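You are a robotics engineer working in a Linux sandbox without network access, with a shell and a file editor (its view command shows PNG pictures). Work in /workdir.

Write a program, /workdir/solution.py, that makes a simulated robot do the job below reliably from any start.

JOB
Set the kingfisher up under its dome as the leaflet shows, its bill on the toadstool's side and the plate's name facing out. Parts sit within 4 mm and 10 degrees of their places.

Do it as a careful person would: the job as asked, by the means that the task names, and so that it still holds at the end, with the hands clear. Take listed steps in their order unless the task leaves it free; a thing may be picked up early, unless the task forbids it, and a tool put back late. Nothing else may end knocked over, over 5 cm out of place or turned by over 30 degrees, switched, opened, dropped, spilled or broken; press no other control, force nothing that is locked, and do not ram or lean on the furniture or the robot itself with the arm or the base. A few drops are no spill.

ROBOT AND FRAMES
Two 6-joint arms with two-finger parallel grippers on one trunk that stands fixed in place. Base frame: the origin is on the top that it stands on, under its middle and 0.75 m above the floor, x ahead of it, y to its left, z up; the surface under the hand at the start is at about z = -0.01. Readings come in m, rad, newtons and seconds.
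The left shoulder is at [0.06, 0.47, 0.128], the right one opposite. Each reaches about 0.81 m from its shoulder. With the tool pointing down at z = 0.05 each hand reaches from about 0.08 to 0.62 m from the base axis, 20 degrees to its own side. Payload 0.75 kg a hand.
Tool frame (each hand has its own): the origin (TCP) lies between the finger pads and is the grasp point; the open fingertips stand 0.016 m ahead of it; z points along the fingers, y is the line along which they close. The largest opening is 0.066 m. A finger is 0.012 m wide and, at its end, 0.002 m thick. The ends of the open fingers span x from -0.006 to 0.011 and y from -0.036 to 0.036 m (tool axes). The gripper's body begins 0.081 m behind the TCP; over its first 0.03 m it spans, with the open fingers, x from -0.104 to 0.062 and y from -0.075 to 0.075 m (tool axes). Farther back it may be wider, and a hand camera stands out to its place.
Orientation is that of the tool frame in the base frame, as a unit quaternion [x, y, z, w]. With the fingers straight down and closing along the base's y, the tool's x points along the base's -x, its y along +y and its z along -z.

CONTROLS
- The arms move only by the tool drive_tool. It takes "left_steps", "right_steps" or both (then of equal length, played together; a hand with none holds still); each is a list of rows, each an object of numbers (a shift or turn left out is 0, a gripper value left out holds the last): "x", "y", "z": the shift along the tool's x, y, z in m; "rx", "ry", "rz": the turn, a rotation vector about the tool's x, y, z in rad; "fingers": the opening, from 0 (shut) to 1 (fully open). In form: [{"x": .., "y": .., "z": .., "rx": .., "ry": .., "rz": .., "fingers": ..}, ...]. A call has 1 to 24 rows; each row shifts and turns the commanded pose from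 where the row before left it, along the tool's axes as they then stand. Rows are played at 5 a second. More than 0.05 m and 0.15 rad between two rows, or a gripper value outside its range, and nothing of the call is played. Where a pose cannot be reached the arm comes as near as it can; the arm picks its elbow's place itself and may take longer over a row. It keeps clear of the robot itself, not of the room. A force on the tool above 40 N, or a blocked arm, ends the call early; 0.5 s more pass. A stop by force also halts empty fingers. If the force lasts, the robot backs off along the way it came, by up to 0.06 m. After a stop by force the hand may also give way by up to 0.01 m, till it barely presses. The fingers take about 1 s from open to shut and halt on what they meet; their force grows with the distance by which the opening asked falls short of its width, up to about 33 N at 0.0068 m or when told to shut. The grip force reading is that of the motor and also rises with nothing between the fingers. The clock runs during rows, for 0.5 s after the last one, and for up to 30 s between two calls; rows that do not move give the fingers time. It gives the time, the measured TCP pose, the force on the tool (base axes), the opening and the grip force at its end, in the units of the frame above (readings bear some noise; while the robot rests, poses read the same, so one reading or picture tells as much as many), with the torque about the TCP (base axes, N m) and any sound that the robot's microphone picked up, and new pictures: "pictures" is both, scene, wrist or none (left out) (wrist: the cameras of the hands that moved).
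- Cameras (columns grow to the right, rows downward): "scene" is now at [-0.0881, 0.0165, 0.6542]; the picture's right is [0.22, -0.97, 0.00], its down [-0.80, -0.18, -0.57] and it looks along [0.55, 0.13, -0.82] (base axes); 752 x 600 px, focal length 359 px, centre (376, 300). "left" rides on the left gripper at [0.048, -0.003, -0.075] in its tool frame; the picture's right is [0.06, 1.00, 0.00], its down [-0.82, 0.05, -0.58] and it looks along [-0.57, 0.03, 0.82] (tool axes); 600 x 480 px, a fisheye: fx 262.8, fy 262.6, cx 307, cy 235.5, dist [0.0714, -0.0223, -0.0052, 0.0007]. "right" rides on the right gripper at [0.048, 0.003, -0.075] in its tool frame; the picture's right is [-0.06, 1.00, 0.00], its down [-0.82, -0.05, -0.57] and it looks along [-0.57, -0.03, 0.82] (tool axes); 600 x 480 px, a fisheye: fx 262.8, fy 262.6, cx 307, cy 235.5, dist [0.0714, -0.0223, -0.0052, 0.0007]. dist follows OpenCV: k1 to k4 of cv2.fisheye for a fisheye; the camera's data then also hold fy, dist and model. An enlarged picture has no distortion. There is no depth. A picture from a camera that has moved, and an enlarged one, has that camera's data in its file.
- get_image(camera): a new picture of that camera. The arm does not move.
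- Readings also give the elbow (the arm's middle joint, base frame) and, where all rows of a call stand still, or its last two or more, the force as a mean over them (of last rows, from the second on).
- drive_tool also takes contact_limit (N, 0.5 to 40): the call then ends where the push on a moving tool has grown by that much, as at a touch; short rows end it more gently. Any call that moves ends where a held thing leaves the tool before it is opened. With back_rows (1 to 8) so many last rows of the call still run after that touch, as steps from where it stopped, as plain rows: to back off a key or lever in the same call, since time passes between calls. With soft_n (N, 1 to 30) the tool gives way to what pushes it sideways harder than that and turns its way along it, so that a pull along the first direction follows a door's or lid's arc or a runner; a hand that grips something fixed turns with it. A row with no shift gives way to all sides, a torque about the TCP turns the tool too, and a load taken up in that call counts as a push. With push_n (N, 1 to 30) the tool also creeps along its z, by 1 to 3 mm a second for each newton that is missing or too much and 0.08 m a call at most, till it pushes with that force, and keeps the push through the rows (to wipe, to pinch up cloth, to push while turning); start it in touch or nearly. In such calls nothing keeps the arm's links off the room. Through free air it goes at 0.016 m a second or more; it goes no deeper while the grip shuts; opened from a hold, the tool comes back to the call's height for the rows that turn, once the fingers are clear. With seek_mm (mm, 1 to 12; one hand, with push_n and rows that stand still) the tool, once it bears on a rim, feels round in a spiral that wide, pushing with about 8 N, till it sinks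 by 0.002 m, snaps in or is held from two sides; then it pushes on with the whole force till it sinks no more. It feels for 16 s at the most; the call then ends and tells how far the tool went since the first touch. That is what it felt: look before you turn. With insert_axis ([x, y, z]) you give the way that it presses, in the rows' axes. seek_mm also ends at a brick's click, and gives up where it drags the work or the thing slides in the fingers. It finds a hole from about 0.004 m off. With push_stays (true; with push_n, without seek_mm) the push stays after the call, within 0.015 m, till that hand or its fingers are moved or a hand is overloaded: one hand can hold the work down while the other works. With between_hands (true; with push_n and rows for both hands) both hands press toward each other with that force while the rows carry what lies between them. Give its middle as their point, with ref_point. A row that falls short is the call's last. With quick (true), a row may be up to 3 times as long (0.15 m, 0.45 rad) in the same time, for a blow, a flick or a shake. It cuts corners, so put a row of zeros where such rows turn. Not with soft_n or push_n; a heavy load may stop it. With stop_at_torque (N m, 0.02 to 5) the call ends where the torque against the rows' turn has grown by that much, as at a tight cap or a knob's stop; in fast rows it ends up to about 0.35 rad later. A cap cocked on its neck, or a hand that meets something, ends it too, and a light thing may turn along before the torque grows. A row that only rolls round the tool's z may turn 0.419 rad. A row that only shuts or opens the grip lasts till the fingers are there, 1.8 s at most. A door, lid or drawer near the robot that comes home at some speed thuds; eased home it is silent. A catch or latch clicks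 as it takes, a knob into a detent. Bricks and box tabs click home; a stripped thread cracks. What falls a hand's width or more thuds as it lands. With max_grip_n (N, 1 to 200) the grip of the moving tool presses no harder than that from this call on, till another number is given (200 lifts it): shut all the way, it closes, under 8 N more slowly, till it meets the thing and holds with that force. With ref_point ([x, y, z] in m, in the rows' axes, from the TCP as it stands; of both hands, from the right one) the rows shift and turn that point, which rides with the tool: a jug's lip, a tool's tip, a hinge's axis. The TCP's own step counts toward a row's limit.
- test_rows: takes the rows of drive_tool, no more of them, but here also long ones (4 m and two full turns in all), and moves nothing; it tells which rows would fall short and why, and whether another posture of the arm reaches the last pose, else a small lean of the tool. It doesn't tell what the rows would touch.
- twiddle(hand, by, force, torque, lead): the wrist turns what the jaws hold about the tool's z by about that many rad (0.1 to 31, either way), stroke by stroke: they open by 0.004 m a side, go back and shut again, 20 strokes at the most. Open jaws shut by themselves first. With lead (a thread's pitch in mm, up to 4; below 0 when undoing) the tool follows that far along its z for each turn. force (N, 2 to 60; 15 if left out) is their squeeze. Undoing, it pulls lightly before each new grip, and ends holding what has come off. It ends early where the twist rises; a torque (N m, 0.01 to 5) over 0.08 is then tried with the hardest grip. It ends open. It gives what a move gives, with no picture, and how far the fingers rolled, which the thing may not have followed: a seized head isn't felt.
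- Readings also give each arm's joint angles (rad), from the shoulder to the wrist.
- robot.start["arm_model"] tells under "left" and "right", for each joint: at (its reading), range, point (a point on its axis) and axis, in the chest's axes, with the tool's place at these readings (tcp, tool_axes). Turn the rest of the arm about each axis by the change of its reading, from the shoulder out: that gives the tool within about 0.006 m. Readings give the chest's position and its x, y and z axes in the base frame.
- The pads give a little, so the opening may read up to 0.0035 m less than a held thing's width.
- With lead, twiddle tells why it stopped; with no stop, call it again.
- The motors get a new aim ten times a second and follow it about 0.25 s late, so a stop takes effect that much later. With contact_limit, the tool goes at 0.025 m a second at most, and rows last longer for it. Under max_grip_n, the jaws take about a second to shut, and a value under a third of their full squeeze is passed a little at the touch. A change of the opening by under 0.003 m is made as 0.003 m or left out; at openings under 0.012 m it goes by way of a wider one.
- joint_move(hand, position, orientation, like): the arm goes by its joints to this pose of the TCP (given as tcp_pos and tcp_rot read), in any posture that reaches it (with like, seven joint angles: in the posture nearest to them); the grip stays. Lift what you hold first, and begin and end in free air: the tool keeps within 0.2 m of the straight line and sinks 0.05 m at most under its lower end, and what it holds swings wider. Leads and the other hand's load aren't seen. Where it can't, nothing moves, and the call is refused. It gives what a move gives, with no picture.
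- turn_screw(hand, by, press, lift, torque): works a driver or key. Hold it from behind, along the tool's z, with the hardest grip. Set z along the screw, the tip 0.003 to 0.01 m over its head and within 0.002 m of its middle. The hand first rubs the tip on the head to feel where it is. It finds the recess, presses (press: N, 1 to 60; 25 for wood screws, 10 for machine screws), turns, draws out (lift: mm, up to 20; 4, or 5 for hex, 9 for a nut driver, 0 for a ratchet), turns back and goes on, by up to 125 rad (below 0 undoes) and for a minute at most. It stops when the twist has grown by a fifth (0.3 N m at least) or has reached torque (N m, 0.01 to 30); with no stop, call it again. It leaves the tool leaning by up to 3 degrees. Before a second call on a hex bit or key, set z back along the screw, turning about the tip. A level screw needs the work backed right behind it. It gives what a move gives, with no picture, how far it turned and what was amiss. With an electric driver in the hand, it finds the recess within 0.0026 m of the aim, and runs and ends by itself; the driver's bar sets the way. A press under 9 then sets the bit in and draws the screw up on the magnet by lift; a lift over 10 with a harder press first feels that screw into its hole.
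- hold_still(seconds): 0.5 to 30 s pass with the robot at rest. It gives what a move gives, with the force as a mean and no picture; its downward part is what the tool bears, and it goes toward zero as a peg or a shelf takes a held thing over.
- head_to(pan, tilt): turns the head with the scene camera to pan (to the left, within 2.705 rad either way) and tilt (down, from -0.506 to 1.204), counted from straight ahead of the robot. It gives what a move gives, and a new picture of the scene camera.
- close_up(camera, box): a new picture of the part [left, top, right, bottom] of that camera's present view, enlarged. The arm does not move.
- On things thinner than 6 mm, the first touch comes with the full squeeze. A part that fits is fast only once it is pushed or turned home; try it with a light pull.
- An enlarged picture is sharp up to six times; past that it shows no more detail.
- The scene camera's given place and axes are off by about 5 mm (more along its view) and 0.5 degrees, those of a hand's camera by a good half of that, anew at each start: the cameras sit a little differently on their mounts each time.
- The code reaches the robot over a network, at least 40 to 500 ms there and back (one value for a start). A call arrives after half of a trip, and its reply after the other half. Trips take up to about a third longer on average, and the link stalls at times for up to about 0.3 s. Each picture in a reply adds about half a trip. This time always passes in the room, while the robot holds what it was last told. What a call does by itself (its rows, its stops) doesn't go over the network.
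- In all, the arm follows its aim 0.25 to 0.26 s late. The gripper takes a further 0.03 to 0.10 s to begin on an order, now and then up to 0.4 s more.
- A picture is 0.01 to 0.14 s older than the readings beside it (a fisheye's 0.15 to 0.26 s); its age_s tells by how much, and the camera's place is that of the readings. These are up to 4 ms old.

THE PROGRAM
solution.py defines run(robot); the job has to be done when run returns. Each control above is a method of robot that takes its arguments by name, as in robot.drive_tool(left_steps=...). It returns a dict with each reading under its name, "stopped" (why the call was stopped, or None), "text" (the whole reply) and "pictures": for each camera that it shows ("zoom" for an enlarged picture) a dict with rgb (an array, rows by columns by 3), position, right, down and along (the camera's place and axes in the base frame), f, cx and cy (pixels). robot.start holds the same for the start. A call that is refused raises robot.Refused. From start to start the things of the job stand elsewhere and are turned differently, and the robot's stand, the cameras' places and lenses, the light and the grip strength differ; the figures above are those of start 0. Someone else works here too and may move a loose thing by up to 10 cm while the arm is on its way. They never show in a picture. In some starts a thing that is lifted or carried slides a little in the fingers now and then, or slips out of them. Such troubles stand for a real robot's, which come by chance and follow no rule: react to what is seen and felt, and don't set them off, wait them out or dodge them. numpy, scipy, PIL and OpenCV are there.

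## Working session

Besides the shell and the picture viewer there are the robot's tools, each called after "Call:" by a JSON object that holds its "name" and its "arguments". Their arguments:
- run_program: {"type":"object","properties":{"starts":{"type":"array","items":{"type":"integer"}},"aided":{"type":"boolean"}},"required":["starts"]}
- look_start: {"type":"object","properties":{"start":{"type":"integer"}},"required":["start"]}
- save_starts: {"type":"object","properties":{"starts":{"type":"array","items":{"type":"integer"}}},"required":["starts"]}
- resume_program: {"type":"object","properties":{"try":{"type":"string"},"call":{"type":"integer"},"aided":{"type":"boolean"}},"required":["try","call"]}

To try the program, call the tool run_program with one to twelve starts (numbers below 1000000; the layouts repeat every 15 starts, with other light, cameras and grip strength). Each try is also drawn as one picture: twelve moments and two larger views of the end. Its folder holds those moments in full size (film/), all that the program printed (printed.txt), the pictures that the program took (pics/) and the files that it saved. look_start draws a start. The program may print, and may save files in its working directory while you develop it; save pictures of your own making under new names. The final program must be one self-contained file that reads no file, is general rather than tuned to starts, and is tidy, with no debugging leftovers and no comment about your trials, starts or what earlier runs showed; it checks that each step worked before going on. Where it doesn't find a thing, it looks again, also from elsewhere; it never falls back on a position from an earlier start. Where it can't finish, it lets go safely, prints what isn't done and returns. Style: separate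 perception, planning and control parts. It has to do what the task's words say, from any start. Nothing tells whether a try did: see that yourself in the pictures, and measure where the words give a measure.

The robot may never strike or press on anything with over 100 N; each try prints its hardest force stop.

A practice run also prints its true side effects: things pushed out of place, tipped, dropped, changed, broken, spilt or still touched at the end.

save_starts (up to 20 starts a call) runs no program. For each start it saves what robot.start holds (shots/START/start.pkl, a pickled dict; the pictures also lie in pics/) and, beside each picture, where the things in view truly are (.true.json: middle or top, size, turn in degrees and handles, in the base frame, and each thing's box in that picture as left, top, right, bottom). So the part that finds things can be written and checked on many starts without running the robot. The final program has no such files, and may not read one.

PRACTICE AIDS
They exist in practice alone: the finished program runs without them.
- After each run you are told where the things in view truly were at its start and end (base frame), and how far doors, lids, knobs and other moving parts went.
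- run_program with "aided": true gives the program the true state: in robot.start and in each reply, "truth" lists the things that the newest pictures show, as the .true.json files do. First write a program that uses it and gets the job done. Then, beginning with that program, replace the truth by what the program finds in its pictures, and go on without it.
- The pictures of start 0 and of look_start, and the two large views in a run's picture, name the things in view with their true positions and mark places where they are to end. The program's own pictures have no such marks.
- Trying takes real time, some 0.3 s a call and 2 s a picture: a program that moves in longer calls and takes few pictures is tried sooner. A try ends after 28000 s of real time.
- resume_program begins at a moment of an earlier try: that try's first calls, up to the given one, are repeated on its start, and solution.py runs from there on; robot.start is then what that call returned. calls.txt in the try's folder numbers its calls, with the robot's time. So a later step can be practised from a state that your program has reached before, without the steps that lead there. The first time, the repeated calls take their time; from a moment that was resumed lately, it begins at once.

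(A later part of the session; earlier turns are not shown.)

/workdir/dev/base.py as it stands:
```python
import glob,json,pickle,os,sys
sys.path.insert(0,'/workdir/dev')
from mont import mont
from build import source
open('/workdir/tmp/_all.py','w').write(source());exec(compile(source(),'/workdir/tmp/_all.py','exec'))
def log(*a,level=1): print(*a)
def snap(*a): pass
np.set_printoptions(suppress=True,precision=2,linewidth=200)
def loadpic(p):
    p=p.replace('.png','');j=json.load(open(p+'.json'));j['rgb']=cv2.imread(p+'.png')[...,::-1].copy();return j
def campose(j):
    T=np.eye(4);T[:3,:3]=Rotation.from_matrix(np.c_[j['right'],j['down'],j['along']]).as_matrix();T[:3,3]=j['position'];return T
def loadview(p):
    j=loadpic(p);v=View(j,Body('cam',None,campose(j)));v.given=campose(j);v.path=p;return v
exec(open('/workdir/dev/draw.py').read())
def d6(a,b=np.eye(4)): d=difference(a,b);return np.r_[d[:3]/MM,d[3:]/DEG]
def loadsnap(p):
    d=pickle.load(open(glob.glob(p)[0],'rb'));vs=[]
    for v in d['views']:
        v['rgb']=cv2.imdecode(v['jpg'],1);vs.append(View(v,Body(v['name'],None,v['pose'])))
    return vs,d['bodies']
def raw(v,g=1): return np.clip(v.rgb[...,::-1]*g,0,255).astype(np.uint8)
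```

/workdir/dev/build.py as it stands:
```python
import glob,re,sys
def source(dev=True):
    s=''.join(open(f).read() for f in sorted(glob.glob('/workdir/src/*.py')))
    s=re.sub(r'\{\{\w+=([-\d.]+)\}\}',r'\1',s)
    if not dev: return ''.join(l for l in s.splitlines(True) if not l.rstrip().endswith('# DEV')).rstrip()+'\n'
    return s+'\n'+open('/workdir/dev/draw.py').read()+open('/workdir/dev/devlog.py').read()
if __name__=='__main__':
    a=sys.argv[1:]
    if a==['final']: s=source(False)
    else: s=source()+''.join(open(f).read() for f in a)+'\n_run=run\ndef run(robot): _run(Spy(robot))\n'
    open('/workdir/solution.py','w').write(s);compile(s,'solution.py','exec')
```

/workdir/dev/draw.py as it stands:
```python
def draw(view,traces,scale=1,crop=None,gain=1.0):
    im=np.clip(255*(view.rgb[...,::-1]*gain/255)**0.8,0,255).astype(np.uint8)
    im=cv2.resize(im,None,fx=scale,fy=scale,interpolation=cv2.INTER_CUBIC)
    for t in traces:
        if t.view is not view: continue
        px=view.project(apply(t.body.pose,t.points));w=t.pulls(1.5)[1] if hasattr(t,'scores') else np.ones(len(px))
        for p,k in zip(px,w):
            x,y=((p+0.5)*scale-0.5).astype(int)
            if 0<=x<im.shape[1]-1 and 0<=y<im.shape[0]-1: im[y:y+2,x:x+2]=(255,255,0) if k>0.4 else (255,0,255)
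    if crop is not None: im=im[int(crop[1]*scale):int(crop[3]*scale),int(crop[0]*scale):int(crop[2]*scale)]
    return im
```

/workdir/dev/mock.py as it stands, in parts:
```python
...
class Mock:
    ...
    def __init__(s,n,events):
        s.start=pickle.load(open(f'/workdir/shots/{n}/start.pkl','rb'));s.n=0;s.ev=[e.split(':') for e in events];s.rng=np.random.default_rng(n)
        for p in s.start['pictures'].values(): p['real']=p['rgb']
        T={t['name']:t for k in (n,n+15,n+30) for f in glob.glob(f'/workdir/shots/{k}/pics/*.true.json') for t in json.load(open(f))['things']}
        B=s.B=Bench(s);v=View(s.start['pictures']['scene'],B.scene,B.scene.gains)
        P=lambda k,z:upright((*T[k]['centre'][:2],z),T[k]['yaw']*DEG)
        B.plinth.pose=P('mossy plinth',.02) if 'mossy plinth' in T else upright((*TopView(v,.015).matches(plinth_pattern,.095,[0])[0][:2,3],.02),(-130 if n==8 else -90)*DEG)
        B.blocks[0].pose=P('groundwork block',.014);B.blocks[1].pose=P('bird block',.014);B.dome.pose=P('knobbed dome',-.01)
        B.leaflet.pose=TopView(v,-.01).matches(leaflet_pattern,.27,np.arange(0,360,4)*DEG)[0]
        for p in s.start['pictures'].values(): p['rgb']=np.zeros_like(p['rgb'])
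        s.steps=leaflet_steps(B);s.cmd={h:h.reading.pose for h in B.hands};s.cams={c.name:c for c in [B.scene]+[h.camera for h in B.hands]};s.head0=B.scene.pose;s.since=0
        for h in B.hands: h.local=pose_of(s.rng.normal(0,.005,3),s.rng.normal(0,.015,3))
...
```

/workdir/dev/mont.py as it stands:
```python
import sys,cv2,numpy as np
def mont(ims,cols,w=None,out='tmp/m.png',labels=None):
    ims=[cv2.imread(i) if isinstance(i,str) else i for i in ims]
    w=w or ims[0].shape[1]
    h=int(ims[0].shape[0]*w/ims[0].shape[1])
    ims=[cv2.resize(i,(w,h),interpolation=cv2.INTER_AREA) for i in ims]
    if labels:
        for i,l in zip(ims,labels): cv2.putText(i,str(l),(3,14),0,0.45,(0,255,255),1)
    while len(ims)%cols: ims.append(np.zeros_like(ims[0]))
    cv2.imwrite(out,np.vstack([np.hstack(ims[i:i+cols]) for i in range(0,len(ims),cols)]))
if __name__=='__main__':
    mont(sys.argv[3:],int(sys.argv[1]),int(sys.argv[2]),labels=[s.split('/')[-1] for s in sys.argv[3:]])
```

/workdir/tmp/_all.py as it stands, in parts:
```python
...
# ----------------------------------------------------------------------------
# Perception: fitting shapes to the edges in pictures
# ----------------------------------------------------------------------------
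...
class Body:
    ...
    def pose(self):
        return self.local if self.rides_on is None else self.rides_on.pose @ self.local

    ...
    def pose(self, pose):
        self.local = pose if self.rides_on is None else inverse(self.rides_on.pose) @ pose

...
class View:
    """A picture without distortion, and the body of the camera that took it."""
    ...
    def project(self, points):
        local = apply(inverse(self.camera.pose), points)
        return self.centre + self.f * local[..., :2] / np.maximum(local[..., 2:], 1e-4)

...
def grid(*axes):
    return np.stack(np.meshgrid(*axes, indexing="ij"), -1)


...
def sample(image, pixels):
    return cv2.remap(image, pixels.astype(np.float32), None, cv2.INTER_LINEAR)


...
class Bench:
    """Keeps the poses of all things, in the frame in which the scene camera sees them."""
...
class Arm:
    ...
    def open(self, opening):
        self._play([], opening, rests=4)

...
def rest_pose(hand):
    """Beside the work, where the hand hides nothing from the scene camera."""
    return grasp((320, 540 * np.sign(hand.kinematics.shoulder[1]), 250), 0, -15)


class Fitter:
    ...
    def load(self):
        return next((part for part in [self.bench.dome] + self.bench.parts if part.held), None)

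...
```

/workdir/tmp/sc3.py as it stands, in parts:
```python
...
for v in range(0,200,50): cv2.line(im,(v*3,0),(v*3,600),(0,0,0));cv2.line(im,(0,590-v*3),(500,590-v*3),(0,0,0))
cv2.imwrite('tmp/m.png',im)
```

Call:
{"name": "run_program", "arguments": {"starts": [31,32,33,34,35,36,37,38,39,40,41,42]}}

```text
start 31: the program ran to its end; ended at 584 s after 334 calls; force stops 0; side effects: none; picture: runs/025_start31/film.png
truly, at the start (base frame, m): stump middle [0.248, 0.455, 0.027], turned -90.0 degrees; bulrush middle [0.367, 0.389, 0.062], turned -94.0 degrees; bulrush middle [0.363, 0.329, 0.062], turned -94.0 degrees; toadstool middle [0.36, 0.269, 0.028], turned -94.0 degrees; wired kingfisher middle [0.248, 0.395, 0.047], turned -90.0 degrees; kingfisher plate middle [0.248, 0.305, 0.023], turned -90.0 degrees; knobbed dome middle [0.272, -0.092, 0.089], turned -129.0 degrees; bird block middle [0.248, 0.38, 0.007], turned -90.0 degrees; groundwork block middle [0.363, 0.329, 0.007], turned -94.0 degrees; mossy plinth middle [0.333, 0.118, 0.01], turned -92.0 degrees
truly, at the end (base frame, m): stump middle [0.333, 0.111, 0.033], turned -92.0 degrees; bulrush middle [0.368, 0.09, 0.068], turned -122.0 degrees; bulrush middle [0.37, 0.138, 0.068], turned -129.0 degrees; toadstool middle [0.296, 0.139, 0.034], turned -122.0 degrees; wired kingfisher middle [0.334, 0.127, 0.085], turned -92.0 degrees; kingfisher plate middle [0.256, 0.121, 0.022], turned -93.0 degrees; knobbed dome middle [0.335, 0.117, 0.112], turned -114.0 degrees; bird block middle [0.248, 0.38, 0.007], turned -90.0 degrees; groundwork block middle [0.362, 0.33, 0.007], turned -93.0 degrees
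The kingfisher stands under its dome.

start 32: the program ran to its end; ended at 527 s after 308 calls; force stops 0; side effects: none; picture: runs/025_start32/film.png
truly, at the start (base frame, m): stump middle [0.216, 0.459, 0.025], turned -110.0 degrees; bulrush middle [0.382, 0.413, 0.059], turned -91.0 degrees; bulrush middle [0.381, 0.353, 0.059], turned -91.0 degrees; toadstool middle [0.38, 0.293, 0.026], turned -91.0 degrees; wired kingfisher middle [0.196, 0.404, 0.044], turned -110.0 degrees; kingfisher plate middle [0.164, 0.319, 0.021], turned -110.0 degrees; knobbed dome middle [0.259, -0.097, 0.087], turned -64.0 degrees; groundwork block middle [0.381, 0.353, 0.004], turned -91.0 degrees; bird block middle [0.19, 0.389, 0.004], turned -110.0 degrees; mossy plinth middle [0.302, 0.146, 0.007], turned -90.0 degrees; kingfisher leaflet middle [0.539, 0.218, 0.125], turned -89.0 degrees
truly, at the end (base frame, m): stump middle [0.302, 0.14, 0.031], turned -91.0 degrees; bulrush middle [0.338, 0.119, 0.065], turned -136.0 degrees; bulrush middle [0.339, 0.168, 0.065], turned -121.0 degrees; toadstool middle [0.265, 0.166, 0.032], turned -121.0 degrees; wired kingfisher middle [0.303, 0.156, 0.082], turned -91.0 degrees; kingfisher plate middle [0.225, 0.147, 0.02], turned -90.0 degrees; knobbed dome middle [0.304, 0.146, 0.11], turned -33.0 degrees; groundwork block middle [0.381, 0.354, 0.004], turned -91.0 degrees; bird block middle [0.213, 0.375, 0.004], turned -110.0 degrees; kingfisher leaflet middle [0.539, 0.218, 0.125], turned -89.0 degrees
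The kingfisher stands under its dome.

start 33: the program ran to its end; ended at 436 s after 325 calls; force stops 0; side effects: none; picture: runs/025_start33/film.png
truly, at the start (base frame, m): stump middle [0.24, 0.448, 0.031], turned -94.0 degrees; bulrush middle [0.377, 0.404, 0.066], turned -94.0 degrees; bulrush middle [0.373, 0.344, 0.066], turned -94.0 degrees; toadstool middle [0.369, 0.285, 0.032], turned -94.0 degrees; wired kingfisher middle [0.236, 0.389, 0.05], turned -94.0 degrees; kingfisher plate middle [0.229, 0.298, 0.027], turned -94.0 degrees; knobbed dome middle [0.268, -0.046, 0.093], turned -85.0 degrees; bird block middle [0.234, 0.373, 0.011], turned -94.0 degrees; groundwork block middle [0.373, 0.344, 0.011], turned -94.0 degrees; mossy plinth middle [0.335, 0.143, 0.014], turned -92.0 degrees
truly, at the end (base frame, m): stump middle [0.335, 0.136, 0.037], turned -92.0 degrees; bulrush middle [0.37, 0.116, 0.072], turned -137.0 degrees; bulrush middle [0.372, 0.164, 0.072], turned -122.0 degrees; toadstool middle [0.298, 0.164, 0.038], turned -106.0 degrees; wired kingfisher middle [0.335, 0.152, 0.088], turned -92.0 degrees; kingfisher plate middle [0.257, 0.146, 0.026], turned -92.0 degrees; knobbed dome middle [0.336, 0.142, 0.116], turned -70.0 degrees; bird block middle [0.234, 0.38, 0.011], turned -94.0 degrees; groundwork block middle [0.373, 0.344, 0.011], turned -93.0 degrees
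The kingfisher stands under its dome.

start 34: the program ran to its end; ended at 457 s after 313 calls; force stops 0; side effects: none; picture: runs/025_start34/film.png
truly, at the start (base frame, m): stump middle [0.152, 0.361, 0.027], turned -115.0 degrees; bulrush middle [0.357, 0.343, 0.061], turned -111.0 degrees; bulrush middle [0.336, 0.287, 0.061], turned -111.0 degrees; toadstool middle [0.314, 0.231, 0.028], turned -111.0 degrees; wired kingfisher middle [0.126, 0.308, 0.046], turned -115.0 degrees; kingfisher plate middle [0.088, 0.226, 0.023], turned -115.0 degrees; knobbed dome middle [0.254, -0.141, 0.089], turned -66.0 degrees; groundwork block middle [0.336, 0.287, 0.006], turned -111.0 degrees; bird block middle [0.12, 0.293, 0.006], turned -115.0 degrees; kingfisher leaflet middle [0.558, 0.19, 0.127], turned -79.0 degrees
truly, at the end (base frame, m): stump middle [0.304, 0.061, 0.033], turned -84.0 degrees; bulrush middle [0.343, 0.045, 0.067], turned -145.0 degrees; bulrush middle [0.337, 0.093, 0.067], turned -130.0 degrees; toadstool middle [0.264, 0.083, 0.034], turned -135.0 degrees; wired kingfisher middle [0.303, 0.076, 0.084], turned -84.0 degrees; kingfisher plate middle [0.227, 0.058, 0.022], turned -83.0 degrees; knobbed dome middle [0.304, 0.066, 0.112], turned -72.0 degrees; groundwork block middle [0.336, 0.286, 0.006], turned -111.0 degrees; bird block middle [0.137, 0.275, 0.006], turned -114.0 degrees
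The kingfisher stands under its dome.

start 35: the program ran to its end; ended at 411 s after 281 calls; force stops 0; side effects: none; picture: runs/025_start35/film.png
truly, at the start (base frame, m): stump middle [0.28, 0.462, 0.031], turned -100.0 degrees; bulrush middle [0.388, 0.435, 0.065], turned -86.0 degrees; bulrush middle [0.393, 0.375, 0.065], turned -86.0 degrees; toadstool middle [0.397, 0.315, 0.032], turned -86.0 degrees; wired kingfisher middle [0.27, 0.403, 0.05], turned -100.0 degrees; kingfisher plate middle [0.255, 0.314, 0.027], turned -100.0 degrees; knobbed dome middle [0.181, -0.064, 0.093], turned -85.0 degrees; bird block middle [0.268, 0.388, 0.01], turned -100.0 degrees; groundwork block middle [0.393, 0.375, 0.01], turned -86.0 degrees; mossy plinth middle [0.336, 0.118, 0.013], turned -93.0 degrees; kingfisher leaflet middle [0.588, 0.16, 0.131], turned -85.0 degrees
truly, at the end (base frame, m): stump middle [0.336, 0.113, 0.037], turned -93.0 degrees; bulrush middle [0.371, 0.09, 0.071], turned -122.0 degrees; bulrush middle [0.374, 0.139, 0.071], turned -123.0 degrees; toadstool middle [0.3, 0.14, 0.038], turned -123.0 degrees; wired kingfisher middle [0.337, 0.128, 0.088], turned -93.0 degrees; kingfisher plate middle [0.258, 0.123, 0.026], turned -92.0 degrees; knobbed dome middle [0.337, 0.119, 0.116], turned -69.0 degrees; bird block middle [0.268, 0.389, 0.01], turned -100.0 degrees; groundwork block middle [0.393, 0.375, 0.01], turned -86.0 degrees
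The kingfisher stands under its dome.

start 36: the program ran to its end; ended at 517 s after 349 calls; force stops 0; side effects: none; picture: runs/025_start36/film.png
truly, at the start (base frame, m): stump middle [0.195, 0.449, 0.023], turned -87.0 degrees; bulrush middle [0.361, 0.374, 0.057], turned -55.0 degrees; bulrush middle [0.396, 0.324, 0.057], turned -55.0 degrees; toadstool middle [0.43, 0.275, 0.024], turned -55.0 degrees; wired kingfisher middle [0.198, 0.39, 0.042], turned -87.0 degrees; kingfisher plate middle [0.202, 0.299, 0.019], turned -87.0 degrees; knobbed dome middle [0.212, -0.064, 0.085], turned -93.0 degrees; groundwork block middle [0.396, 0.324, 0.002], turned -55.0 degrees; bird block middle [0.199, 0.374, 0.002], turned -87.0 degrees; mossy plinth middle [0.318, 0.11, 0.005], turned -92.0 degrees
truly, at the end (base frame, m): stump middle [0.318, 0.104, 0.029], turned -91.0 degrees; bulrush middle [0.353, 0.083, 0.063], turned -92.0 degrees; bulrush middle [0.355, 0.131, 0.063], turned -77.0 degrees; toadstool middle [0.281, 0.132, 0.03], turned -92.0 degrees; wired kingfisher middle [0.318, 0.12, 0.08], turned -91.0 degrees; kingfisher plate middle [0.24, 0.113, 0.018], turned -92.0 degrees; knobbed dome middle [0.317, 0.111, 0.108], turned -80.0 degrees; bird block middle [0.222, 0.367, 0.002], turned -86.0 degrees; groundwork block middle [0.396, 0.325, 0.002], turned -55.0 degrees
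The kingfisher stands under its dome.

start 37: the program ran to its end; ended at 505 s after 313 calls; force stops 0; side effects: none; picture: runs/025_start37/film.png
truly, at the start (base frame, m): stump middle [0.112, 0.331, 0.023], turned -82.0 degrees; bulrush middle [0.234, 0.348, 0.057], turned -48.0 degrees; bulrush middle [0.274, 0.303, 0.057], turned -48.0 degrees; toadstool middle [0.314, 0.259, 0.024], turned -48.0 degrees; wired kingfisher middle [0.121, 0.272, 0.042], turned -82.0 degrees; kingfisher plate middle [0.133, 0.182, 0.019], turned -82.0 degrees; knobbed dome middle [0.242, -0.138, 0.085], turned -106.0 degrees; groundwork block middle [0.274, 0.303, 0.002], turned -48.0 degrees; bird block middle [0.123, 0.256, 0.002], turned -82.0 degrees
truly, at the end (base frame, m): stump middle [0.318, 0.061, 0.029], turned -88.0 degrees; bulrush middle [0.355, 0.042, 0.063], turned -73.0 degrees; bulrush middle [0.353, 0.091, 0.063], turned -56.0 degrees; toadstool middle [0.279, 0.085, 0.03], turned -72.0 degrees; wired kingfisher middle [0.318, 0.077, 0.08], turned -88.0 degrees; kingfisher plate middle [0.24, 0.063, 0.018], turned -88.0 degrees; knobbed dome middle [0.319, 0.068, 0.108], turned -105.0 degrees; groundwork block middle [0.274, 0.305, 0.002], turned -48.0 degrees; bird block middle [0.123, 0.258, 0.002], turned -82.0 degrees
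The kingfisher stands under its dome.

start 38: the program ran to its end; ended at 507 s after 285 calls; force stops 9, the hardest at 71 N; side effects: none; picture: runs/025_start38/film.png
truly, at the start (base frame, m): stump middle [0.17, 0.377, 0.03], turned -134.0 degrees; bulrush middle [0.458, 0.217, 0.064], turned -153.0 degrees; bulrush middle [0.404, 0.19, 0.064], turned -153.0 degrees; toadstool middle [0.351, 0.163, 0.031], turned -153.0 degrees; wired kingfisher middle [0.13, 0.334, 0.049], turned -134.0 degrees; kingfisher plate middle [0.067, 0.269, 0.026], turned -134.0 degrees; knobbed dome middle [0.101, -0.131, 0.092], turned -142.0 degrees; groundwork block middle [0.404, 0.19, 0.009], turned -153.0 degrees; bird block middle [0.119, 0.323, 0.009], turned -134.0 degrees
truly, at the end (base frame, m): stump middle [0.169, 0.086, 0.036], turned -128.0 degrees; bulrush middle [0.185, 0.048, 0.07], turned 173.0 degrees; bulrush middle [0.215, 0.085, 0.07], turned 174.0 degrees; toadstool middle [0.156, 0.13, 0.037], turned -165.0 degrees; wired kingfisher middle [0.179, 0.098, 0.087], turned -128.0 degrees; kingfisher plate middle [0.112, 0.139, 0.025], turned -129.0 degrees; knobbed dome middle [0.101, -0.131, 0.092], turned -142.0 degrees; bird block middle [0.125, 0.294, 0.009], turned -133.0 degrees; groundwork block middle [0.405, 0.189, 0.009], turned -153.0 degrees
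Stopped: the arm was stopped: stopped in row 4 (right hand): the force on the tool passed its limit at 64 N (the readings are from after the stop); the commanded pose is now the measured one
The hand could not be drawn clear: the arm was stopped: stopped in row 4 (right hand): the force on the tool passed its limit at 50 N (the readings are from after the stop); the commanded pose is now the measured one
Not mounted: dome

start 39: the program ran to its end; ended at 589 s after 344 calls; force stops 0; side effects: none; picture: runs/025_start39/film.png
truly, at the start (base frame, m): stump middle [0.22, 0.447, 0.025], turned -97.0 degrees; bulrush middle [0.387, 0.37, 0.059], turned -130.0 degrees; bulrush middle [0.348, 0.324, 0.059], turned -130.0 degrees; toadstool middle [0.309, 0.278, 0.026], turned -130.0 degrees; wired kingfisher middle [0.213, 0.388, 0.044], turned -97.0 degrees; kingfisher plate middle [0.203, 0.298, 0.021], turned -97.0 degrees; knobbed dome middle [0.262, -0.104, 0.087], turned -126.0 degrees; mossy plinth middle [0.334, 0.132, 0.007], turned -92.0 degrees; groundwork block middle [0.348, 0.324, 0.004], turned -130.0 degrees; bird block middle [0.212, 0.373, 0.004], turned -97.0 degrees; kingfisher leaflet middle [0.578, 0.139, 0.125], turned -93.0 degrees
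truly, at the end (base frame, m): stump middle [0.334, 0.126, 0.031], turned -92.0 degrees; bulrush middle [0.369, 0.105, 0.065], turned -168.0 degrees; bulrush middle [0.371, 0.152, 0.065], turned -152.0 degrees; toadstool middle [0.297, 0.153, 0.032], turned -137.0 degrees; wired kingfisher middle [0.334, 0.141, 0.082], turned -92.0 degrees; kingfisher plate middle [0.256, 0.135, 0.02], turned -91.0 degrees; knobbed dome middle [0.334, 0.132, 0.11], turned -150.0 degrees; bird block middle [0.235, 0.359, 0.004], turned -96.0 degrees; groundwork block middle [0.348, 0.324, 0.004], turned -131.0 degrees
The kingfisher stands under its dome.

start 40: the program ran to its end; ended at 394 s after 265 calls; force stops 0; side effects: none; picture: runs/025_start40/film.png
truly, at the start (base frame, m): stump middle [0.189, 0.361, 0.023], turned -90.0 degrees; bulrush middle [0.375, 0.385, 0.057], turned -124.0 degrees; bulrush middle [0.341, 0.336, 0.057], turned -124.0 degrees; toadstool middle [0.307, 0.286, 0.024], turned -124.0 degrees; wired kingfisher middle [0.189, 0.302, 0.042], turned -90.0 degrees; kingfisher plate middle [0.188, 0.211, 0.019], turned -90.0 degrees; knobbed dome middle [0.285, -0.086, 0.085], turned -78.0 degrees; groundwork block middle [0.341, 0.336, 0.002], turned -124.0 degrees; bird block middle [0.189, 0.286, 0.002], turned -90.0 degrees; mossy plinth middle [0.323, 0.117, 0.005], turned -95.0 degrees
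truly, at the end (base frame, m): stump middle [0.322, 0.111, 0.029], turned -95.0 degrees; bulrush middle [0.357, 0.088, 0.063], turned -170.0 degrees; bulrush middle [0.361, 0.136, 0.063], turned -141.0 degrees; toadstool middle [0.288, 0.14, 0.03], turned -140.0 degrees; wired kingfisher middle [0.324, 0.127, 0.08], turned -95.0 degrees; kingfisher plate middle [0.245, 0.124, 0.018], turned -95.0 degrees; knobbed dome middle [0.323, 0.116, 0.108], turned -69.0 degrees; groundwork block middle [0.34, 0.335, 0.002], turned -124.0 degrees; bird block middle [0.188, 0.286, 0.002], turned -90.0 degrees
The kingfisher stands under its dome.

start 41: the program ran to its end; ended at 514 s after 375 calls; force stops 0; side effects: none; picture: runs/025_start41/film.png
truly, at the start (base frame, m): stump middle [0.206, 0.464, 0.028], turned -82.0 degrees; bulrush middle [0.336, 0.422, 0.062], turned -87.0 degrees; bulrush middle [0.339, 0.363, 0.062], turned -87.0 degrees; toadstool middle [0.342, 0.303, 0.029], turned -87.0 degrees; wired kingfisher middle [0.213, 0.405, 0.047], turned -82.0 degrees; kingfisher plate middle [0.225, 0.315, 0.024], turned -82.0 degrees; knobbed dome middle [0.284, -0.04, 0.09], turned -81.0 degrees; groundwork block middle [0.339, 0.363, 0.007], turned -87.0 degrees; bird block middle [0.215, 0.39, 0.007], turned -82.0 degrees; mossy plinth middle [0.284, 0.156, 0.01], turned -84.0 degrees; kingfisher leaflet middle [0.593, 0.25, 0.128], turned -79.0 degrees
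truly, at the end (base frame, m): stump middle [0.285, 0.15, 0.034], turned -84.0 degrees; bulrush middle [0.323, 0.134, 0.068], turned -128.0 degrees; bulrush middle [0.318, 0.182, 0.068], turned -113.0 degrees; toadstool middle [0.244, 0.173, 0.035], turned -114.0 degrees; wired kingfisher middle [0.283, 0.166, 0.085], turned -84.0 degrees; kingfisher plate middle [0.206, 0.148, 0.023], turned -83.0 degrees; knobbed dome middle [0.284, 0.154, 0.113], turned -61.0 degrees; groundwork block middle [0.34, 0.36, 0.007], turned -88.0 degrees; bird block middle [0.241, 0.388, 0.007], turned -81.0 degrees; kingfisher leaflet middle [0.593, 0.25, 0.128], turned -79.0 degrees; mossy plinth middle [0.284, 0.156, 0.01], turned -84.0 degrees
The kingfisher stands under its dome.

start 42: the program ran to its end; ended at 521 s after 307 calls; force stops 0; side effects: none; picture: runs/025_start42/film.png
truly, at the start (base frame, m): stump middle [0.135, 0.273, 0.027], turned -90.0 degrees; bulrush middle [0.306, 0.347, 0.062], turned -81.0 degrees; bulrush middle [0.316, 0.288, 0.062], turned -81.0 degrees; toadstool middle [0.325, 0.228, 0.028], turned -81.0 degrees; wired kingfisher middle [0.135, 0.213, 0.047], turned -90.0 degrees; kingfisher plate middle [0.135, 0.123, 0.023], turned -90.0 degrees; knobbed dome middle [0.251, -0.141, 0.089], turned -75.0 degrees; groundwork block middle [0.316, 0.288, 0.007], turned -81.0 degrees; kingfisher leaflet middle [0.542, 0.185, 0.127], turned -97.0 degrees; bird block middle [0.135, 0.198, 0.007], turned -90.0 degrees
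truly, at the end (base frame, m): stump middle [0.302, 0.072, 0.033], turned -86.0 degrees; bulrush middle [0.34, 0.055, 0.068], turned -117.0 degrees; bulrush middle [0.336, 0.102, 0.068], turned -103.0 degrees; toadstool middle [0.262, 0.095, 0.034], turned -102.0 degrees; wired kingfisher middle [0.301, 0.088, 0.085], turned -86.0 degrees; kingfisher plate middle [0.224, 0.071, 0.022], turned -85.0 degrees; knobbed dome middle [0.301, 0.079, 0.112], turned -56.0 degrees; groundwork block middle [0.316, 0.288, 0.007], turned -81.0 degrees; kingfisher leaflet middle [0.542, 0.185, 0.127], turned -97.0 degrees
The kingfisher stands under its dome.
```

```bash
cd /workdir && dev/sm 025 | cut -c1-520; dev/stuck 025 | cut -c1-260
```

```text
== 025_start31
 | 9 stump l12 #0.09 t18 lvvvv+ | 49 bulrus l12 #0.02 t25 llvvv+ | 97 bulrus l12 #0.01 t25 lvvv+ | 128 toadst l12 #0.11 t20 lvvv+ | 162 bird l12 #0.11 t20 lvlvv+ | 219 plate l12 #0.28 t10 llvvvvv+ | 260 dome l12 #0.14 t-45 llvlvvv+
== 025_start32
 | 9 stump l12 #0.12 t18 lvvv+ | 43 bulrus l12 #0.02 t25 lvvv+ | 81 bulrus l12 #0.01 t25 lvvv+ | 111 toadst l12 #0.09 t20 lvvv+ | 146 bird_b l12 #0.46 t20  | 168 bird l12 #0.15 t20 lvv+ | 210 plate l12 #0.16 t20 lvv+ | 241 dome l12 #0.14 t-45 lvlvvv+
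== 025_start33
 | 9 stump l12 #0.09 t18 lvvv+ | 48 bulrus l12 #0.01 t25 lvv+ | 93 bulrus l12 #0.02 t25 lvvv+ | 128 toadst l12 #0.10 t20 lvvv+ | 162 bird l12 #0.18 t20 lllvvv+ | 230 plate l12 #0.13 t10 llvvvvv+ | 281 dome l12 #0.12 t-45 lvv+
== 025_start34
 | 9 bird_b l12 #0.46 t20  | 32 stump l12 #0.18 t28 lvvv+ | 74 bulrus l12 #0.00 t25 lvvv+ | 111 bulrus l12 #0.01 t25 lvv+ | 142 toadst l12 #0.12 t20 llvvvvvv+ | 186 bird l12 #0.08 t20 lvlvvv+ | 237 plate l12 #0.15 t30 lvv+ | 266 dome l12 #0.27 t-55 lvv+
== 025_start35
 | 9 stump l12 #0.09 t18 lvvv+ | 44 bulrus l12 #0.01 t25 lvvv+ | 83 bulrus l12 #0.02 t25 lvvv+ | 115 toadst l12 #0.10 t20 lvvv+ | 146 bird l12 #0.24 t20 lvvv+ | 191 plate l12 #0.15 t10 llvvv+ | 224 dome l12 #0.12 t-45 lvvv+
== 025_start36
 | 12 bird_b l12 #0.46 t20  | 35 stump l12 #0.24 t28 lvvvvvv+ | 81 bulrus l12 #0.01 t25 lvvv+ | 119 bulrus l12 #0.01 t25 llvvvv+ | 159 toadst l12 #0.10 t20 lvvv+ | 196 bird l12 #0.12 t20 lvvv+ | 240 plate l12 #0.15 t10 lvvvv+ | 277 dome l12 #0.12 t-45 lvllvv+
== 025_start37
 | 10 stump l12 #0.36 t-8 lvvv+ | 46 bulrus l12 #0.01 t25 lvvv+ | 86 bulrus l12 #0.02 t25 lvvv+ | 120 toadst l12 #0.13 t20 lvvvv+ | 155 bird l12 #0.13 t10 lvvv+ | 205 plate l12 #0.37 t10  <208:the bird block is not where it was> | 219 plate l12 #0.15 t30 lvvv+ | 252 dome r12 #0.31 t-55 lvvv+
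== 025_start38
 | 9 stump l12 #0.27 t-18 lvvv+ | 51 bulrus l12 #0.03 t25 llvvv+ | 90 bulrus l12 #0.01 t25 llvvv+ | 128 toadst l12 #0.09 t20 lvvv+ | 166 bird_b l12 #0.46 t20  | 190 bird l12 #0.26 t20 lvv+ | 228 plate l12 #0.14 t30 llvv+ | 273 dome r12 #0.23 t-45  <277:stopped (right hand): the force on the tool passed its limit at > <278:stopped in row 4 (right hand): the force on the tool passed its > <279:stopped in row 4 (right hand): the force on the tool passed its > <280:stopped in row 4 (right hand): the force on the tool p
== 025_start39
 | 9 stump l12 #0.18 t-18 llvvv+ | 57 bulrus l12 #0.11 t35 lvvv+ | 89 bulrus l12 #0.01 t25 lvvv+ | 119 toadst l12 #0.11 t20 lvvv+ | 151 bird_b l12 #0.46 t20  | 173 bird l12 #0.47 t28 lvv+ | 215 plate l12 #0.14 t30 lvvv+ | 254 dome r12 #1.01 t-55 llvlvvv+
== 025_start40
 | 9 stump l12 #0.18 t18 lvvv+ | 45 bulrus l12 #0.02 t25 lvvv+ | 76 bulrus l12 #0.01 t25 lvvv+ | 106 toadst l12 #0.11 t20 lvvv+ | 142 bird l12 #0.16 t20 lvvv+ | 181 plate l12 #0.46 t10 lvvv+ | 213 dome l12 #0.16 t-45 lvvv+
== 025_start41
 | 14 bird_b l12 #0.46 t20  | 41 stump l12 #0.19 t-18  <58:the plinth is not where it was>lvvvv+ | 89 bulrus l12 #0.02 t25 lvvv+ | 127 bulrus l12 #0.01 t25 lvvv+ | 162 toadst l12 #0.12 t20 lllvvv+ | 204 bird l12 #0.09 t20  <207:the bird is not where it was> | 218 bird l12 #0.15 t20 lvvv+ | 260 plate l12 #0.15 t30 lllvlvvvv+ | 326 dome l12 #0.11 t-45 lvv+
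== 025_start42
 | 9 stump l12 #0.06 t18 llvvvvvv+ | 61 bulrus l12 #0.01 t25 lvvv+ | 96 bulrus l12 #0.01 t25 llvvv+ | 137 toadst l12 #0.13 t20 lvvvvv+ | 174 bird l12 #0.15 t20 llvv+ | 216 plate l12 #0.29 t10 lvv+ | 249 dome l12 #0.30 t-55 lvvv+
025_start31 bird |[0 0.6 16.4][3.3 3 13.6]|[-0.5 0.1 16.7][0.2 0.5 8.6][0.3 0.5 -0.2]
025_start31 plate |[-0.2 -0.2 11.9][2.5 0.3 6.7][1.6 1.6 5.9]s[1 0.6 6.2]s[-0.2 0.5 4.1][-0 2.4 -1.3]
025_start31 dome |[-0.4 -0.3 9.1][2.1 -2 7.2]|[-0.3 0.1 10.2][1.8 -0.8 4.1][1.4 -1.3 1.5][1.8 -0.8 0.5]
025_start32 dome |[-0.3 0.1 9.5][-2.4 -0.1 8.7]|[0.6 0.6 9.2][1.2 -0.3 2.5][1.2 -0.4 1.1][1.4 -0.5 1.2]
025_start33 plate |[-0.5 -0.2 11.5][-0.2 -0.4 6.4][0.3 0.2 5.9]s[-0.5 0.6 3.8][-0.2 0.5 2.8][0.1 0.4 0.8]
025_start34 bird |[0 0.3 17.4][1.7 0.6 13.2]|[0.1 -0.2 16.1][0.2 0.2 10.5][0 0.4 8.2][-0.2 0.6 0.4]
025_start36 stump |[0.1 0.2 17.8][1.1 1.5 14][0.8 1.3 14]s[0.5 0.8 13.6]s[0.1 0.7 13.4]s[-0.2 -0 8.4][-0.2 0.1 0.3]
025_start36 dome |[-0.8 0.3 8.9][0.7 -1.9 7]|[0.8 -0.3 10][-1.1 0.7 2.1][-1 0.9 0.6]
025_start39 dome |[-0.1 0 8.8][0.8 2.5 6.6]|[-0.1 -0.4 10.1][-0.3 -0.3 4.8][-0.6 -0.5 2.5][-0.3 0.7 2]
025_start41 plate |[0.7 0.1 12.1][1.9 0.7 8.1]|[-0.3 0.2 11.9][-0.1 1.1 6.1][0.1 1 6.3]s[-0.5 1.4 4.9][1.2 1.4 0.8]
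025_start42 stump |[0.3 0.1 16.5][0.2 0.6 13.5][0.2 0.5 13.4]s[-0.5 -0.3 10.8][-0.4 0.2 3.5][-0.6 0.2 2.5][-0.8 0.3 2.1]
```

View /workdir/runs/025_start38/film.png

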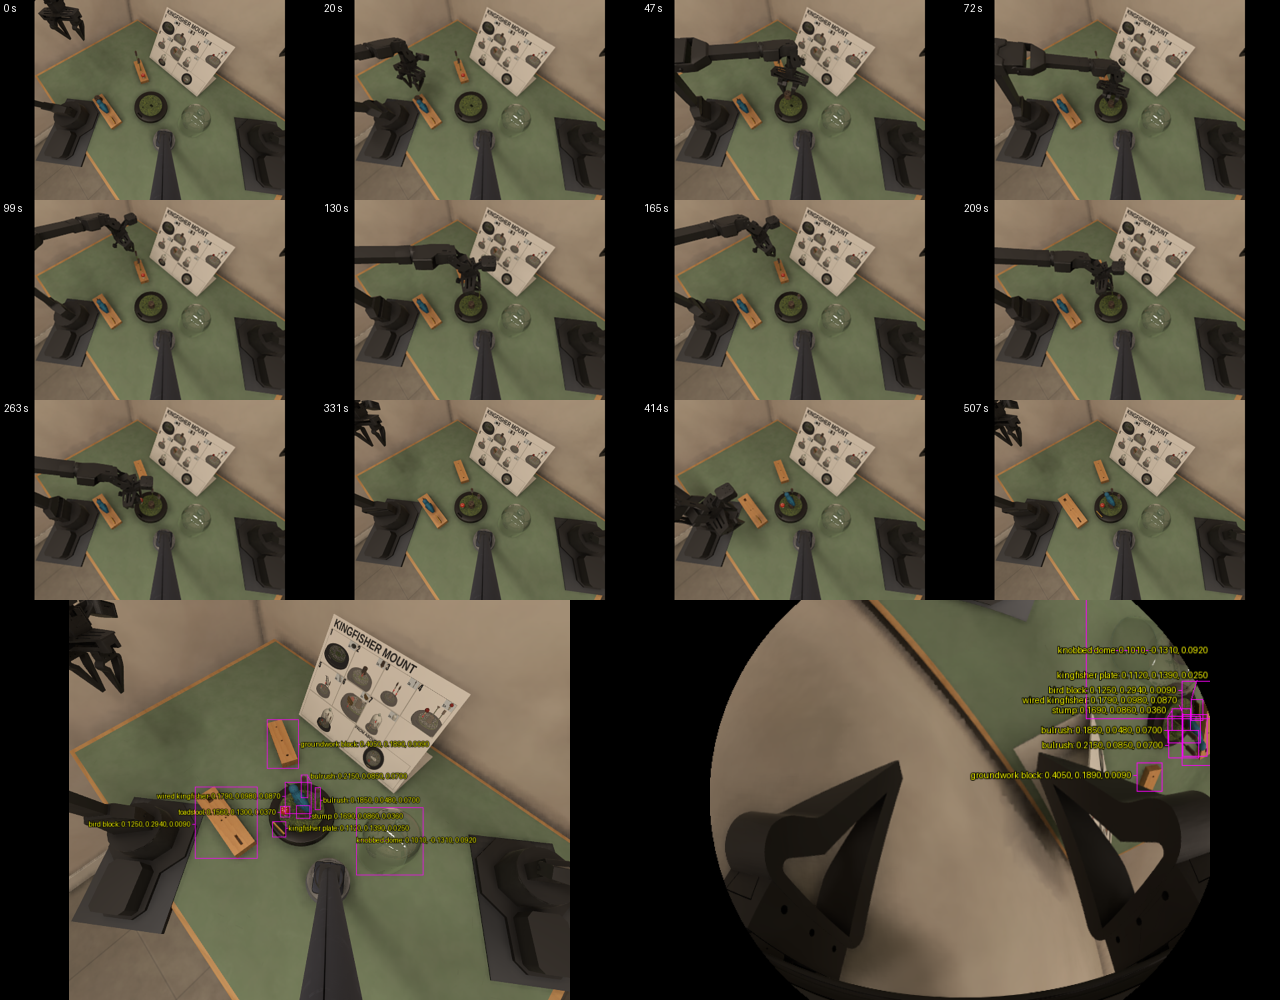

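```bash
cd /workdir && grep -E "^ *(27[5-9]|280)\b" runs/025_start38/calls.txt | cut -c1-330; W=330 dev/lg 025_start38 275 279; cat > tmp/top.py <<'EOF'
import sys;sys.path.insert(0,'/workdir/dev')
from base import *
ims=[]
for n in range(15):
    class R: start=pickle.load(open(f'/workdir/shots/{n}/start.pkl','rb'))
    B=Bench(R);v=View(R.start['pictures']['scene'],B.scene,B.scene.gains)
    P=grid(np.arange(1.0,-.3,-.005),np.arange(1.0,-.9,-.005),[-.01])[:,:,0]
    im=sample(v.smooth,v.project(P)).clip(0,255).astype(np.uint8).copy()
    px=lambda p:(int((1-p[1])/.005),int((1-p[0])/.005))
    for h in B.hands:
        cv2.circle(im,px(h.pose[:3,3]),4,(255,0,0),-1);cv2.circle(im,px(rest_pose(h)[:3,3]),4,(0,255,255),-1)
    cv2.putText(im,str(n),(5,20),0,.6,(255,255,0),2);ims.append(im)
    print(n,*[(h.pose[:3,3]*1000).round() for h in B.hands],end='; ')
ims.append(im*0)
cv2.imwrite('tmp/m.png',np.vstack([np.hstack(ims[i:i+4]) for i in range(0,16,4)])[...,::-1])
EOF
python3 tmp/top.py
```

```text
275 491.0 s drive_tool
276 492.1 s joint_move
277 493.6 s joint_move
278 495.2 s drive_tool
279 496.9 s drive_tool
280 498.6 s drive_tool
277 REPLY joint_move {'stopped': 'stopped (right hand): the force on the tool passed its limit at 71 N (the readings are from after the stop); the commanded pose is now the measured one', 'stops so far': '1, the hardest at 71 N', 'stopped (right hand)': 'the force on the tool passed its limit at 71 N (the readings are from after
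277 FAILURE the arm was stopped: stopped (right hand): the force on the tool passed its limit at 71 N (the readings are from after the stop); the commanded pose is now the measured one
278 REPLY drive_tool {'stopped': 'stopped in row 4 (right hand): the force on the tool passed its limit at 47 N (the readings are from after the stop); the commanded pose is now the measured one', 'stops so far': '2, the hardest at 71 N', 'stopped in row 4 (right hand)': 'the force on the tool passed its limit at 47 N (the readi
278 FAILURE the arm was stopped: stopped in row 4 (right hand): the force on the tool passed its limit at 47 N (the readings are from after the stop); the commanded pose is now the measured one
279 REPLY drive_tool {'stopped': 'stopped in row 4 (right hand): the force on the tool passed its limit at 57 N (the readings are from after the stop); the commanded pose is now the measured one', 'stops so far': '3, the hardest at 71 N', 'stopped in row 4 (right hand)': 'the force on the tool passed its limit at 57 N (the readi
279 FAILURE the arm was stopped: stopped in row 4 (right hand): the force on the tool passed its limit at 57 N (the readings are from after the stop); the commanded pose is now the measured one
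0 [303. 348. 310.] [ 396. -469.  204.]; 1 [369. 436. 292.] [ 395. -470.  205.]; 2 [287. 305. 324.] [ 396. -470.  204.]; 3 [359. 430. 253.] [ 395. -469.  204.]; 4 [286. 430. 323.] [ 396. -470.  204.]; 5 [354. 473. 303.] [ 395. -469.  204.]; 6 [353. 459. 240.] [ 395. -469.  204.]; 7 [392. 436. 279.] [ 396. -470.  205.]; 8 [355. 455. 254.] [ 290. -412.  202.]; 9 [282. 364. 287.] [ 395. -470.  203.]; 10 [267. 401. 284.] [ 395. -469.  204.]; 11 [386. 405. 263.] [ 395. -470.  204.]; 12 [387. 409. 285.] [ 395. -470.  204.]; 13 [281. 423. 286.] [ 396. -469.  204.]; 14 [408. 436. 250.] [ 396. -469.  204.]; 
```

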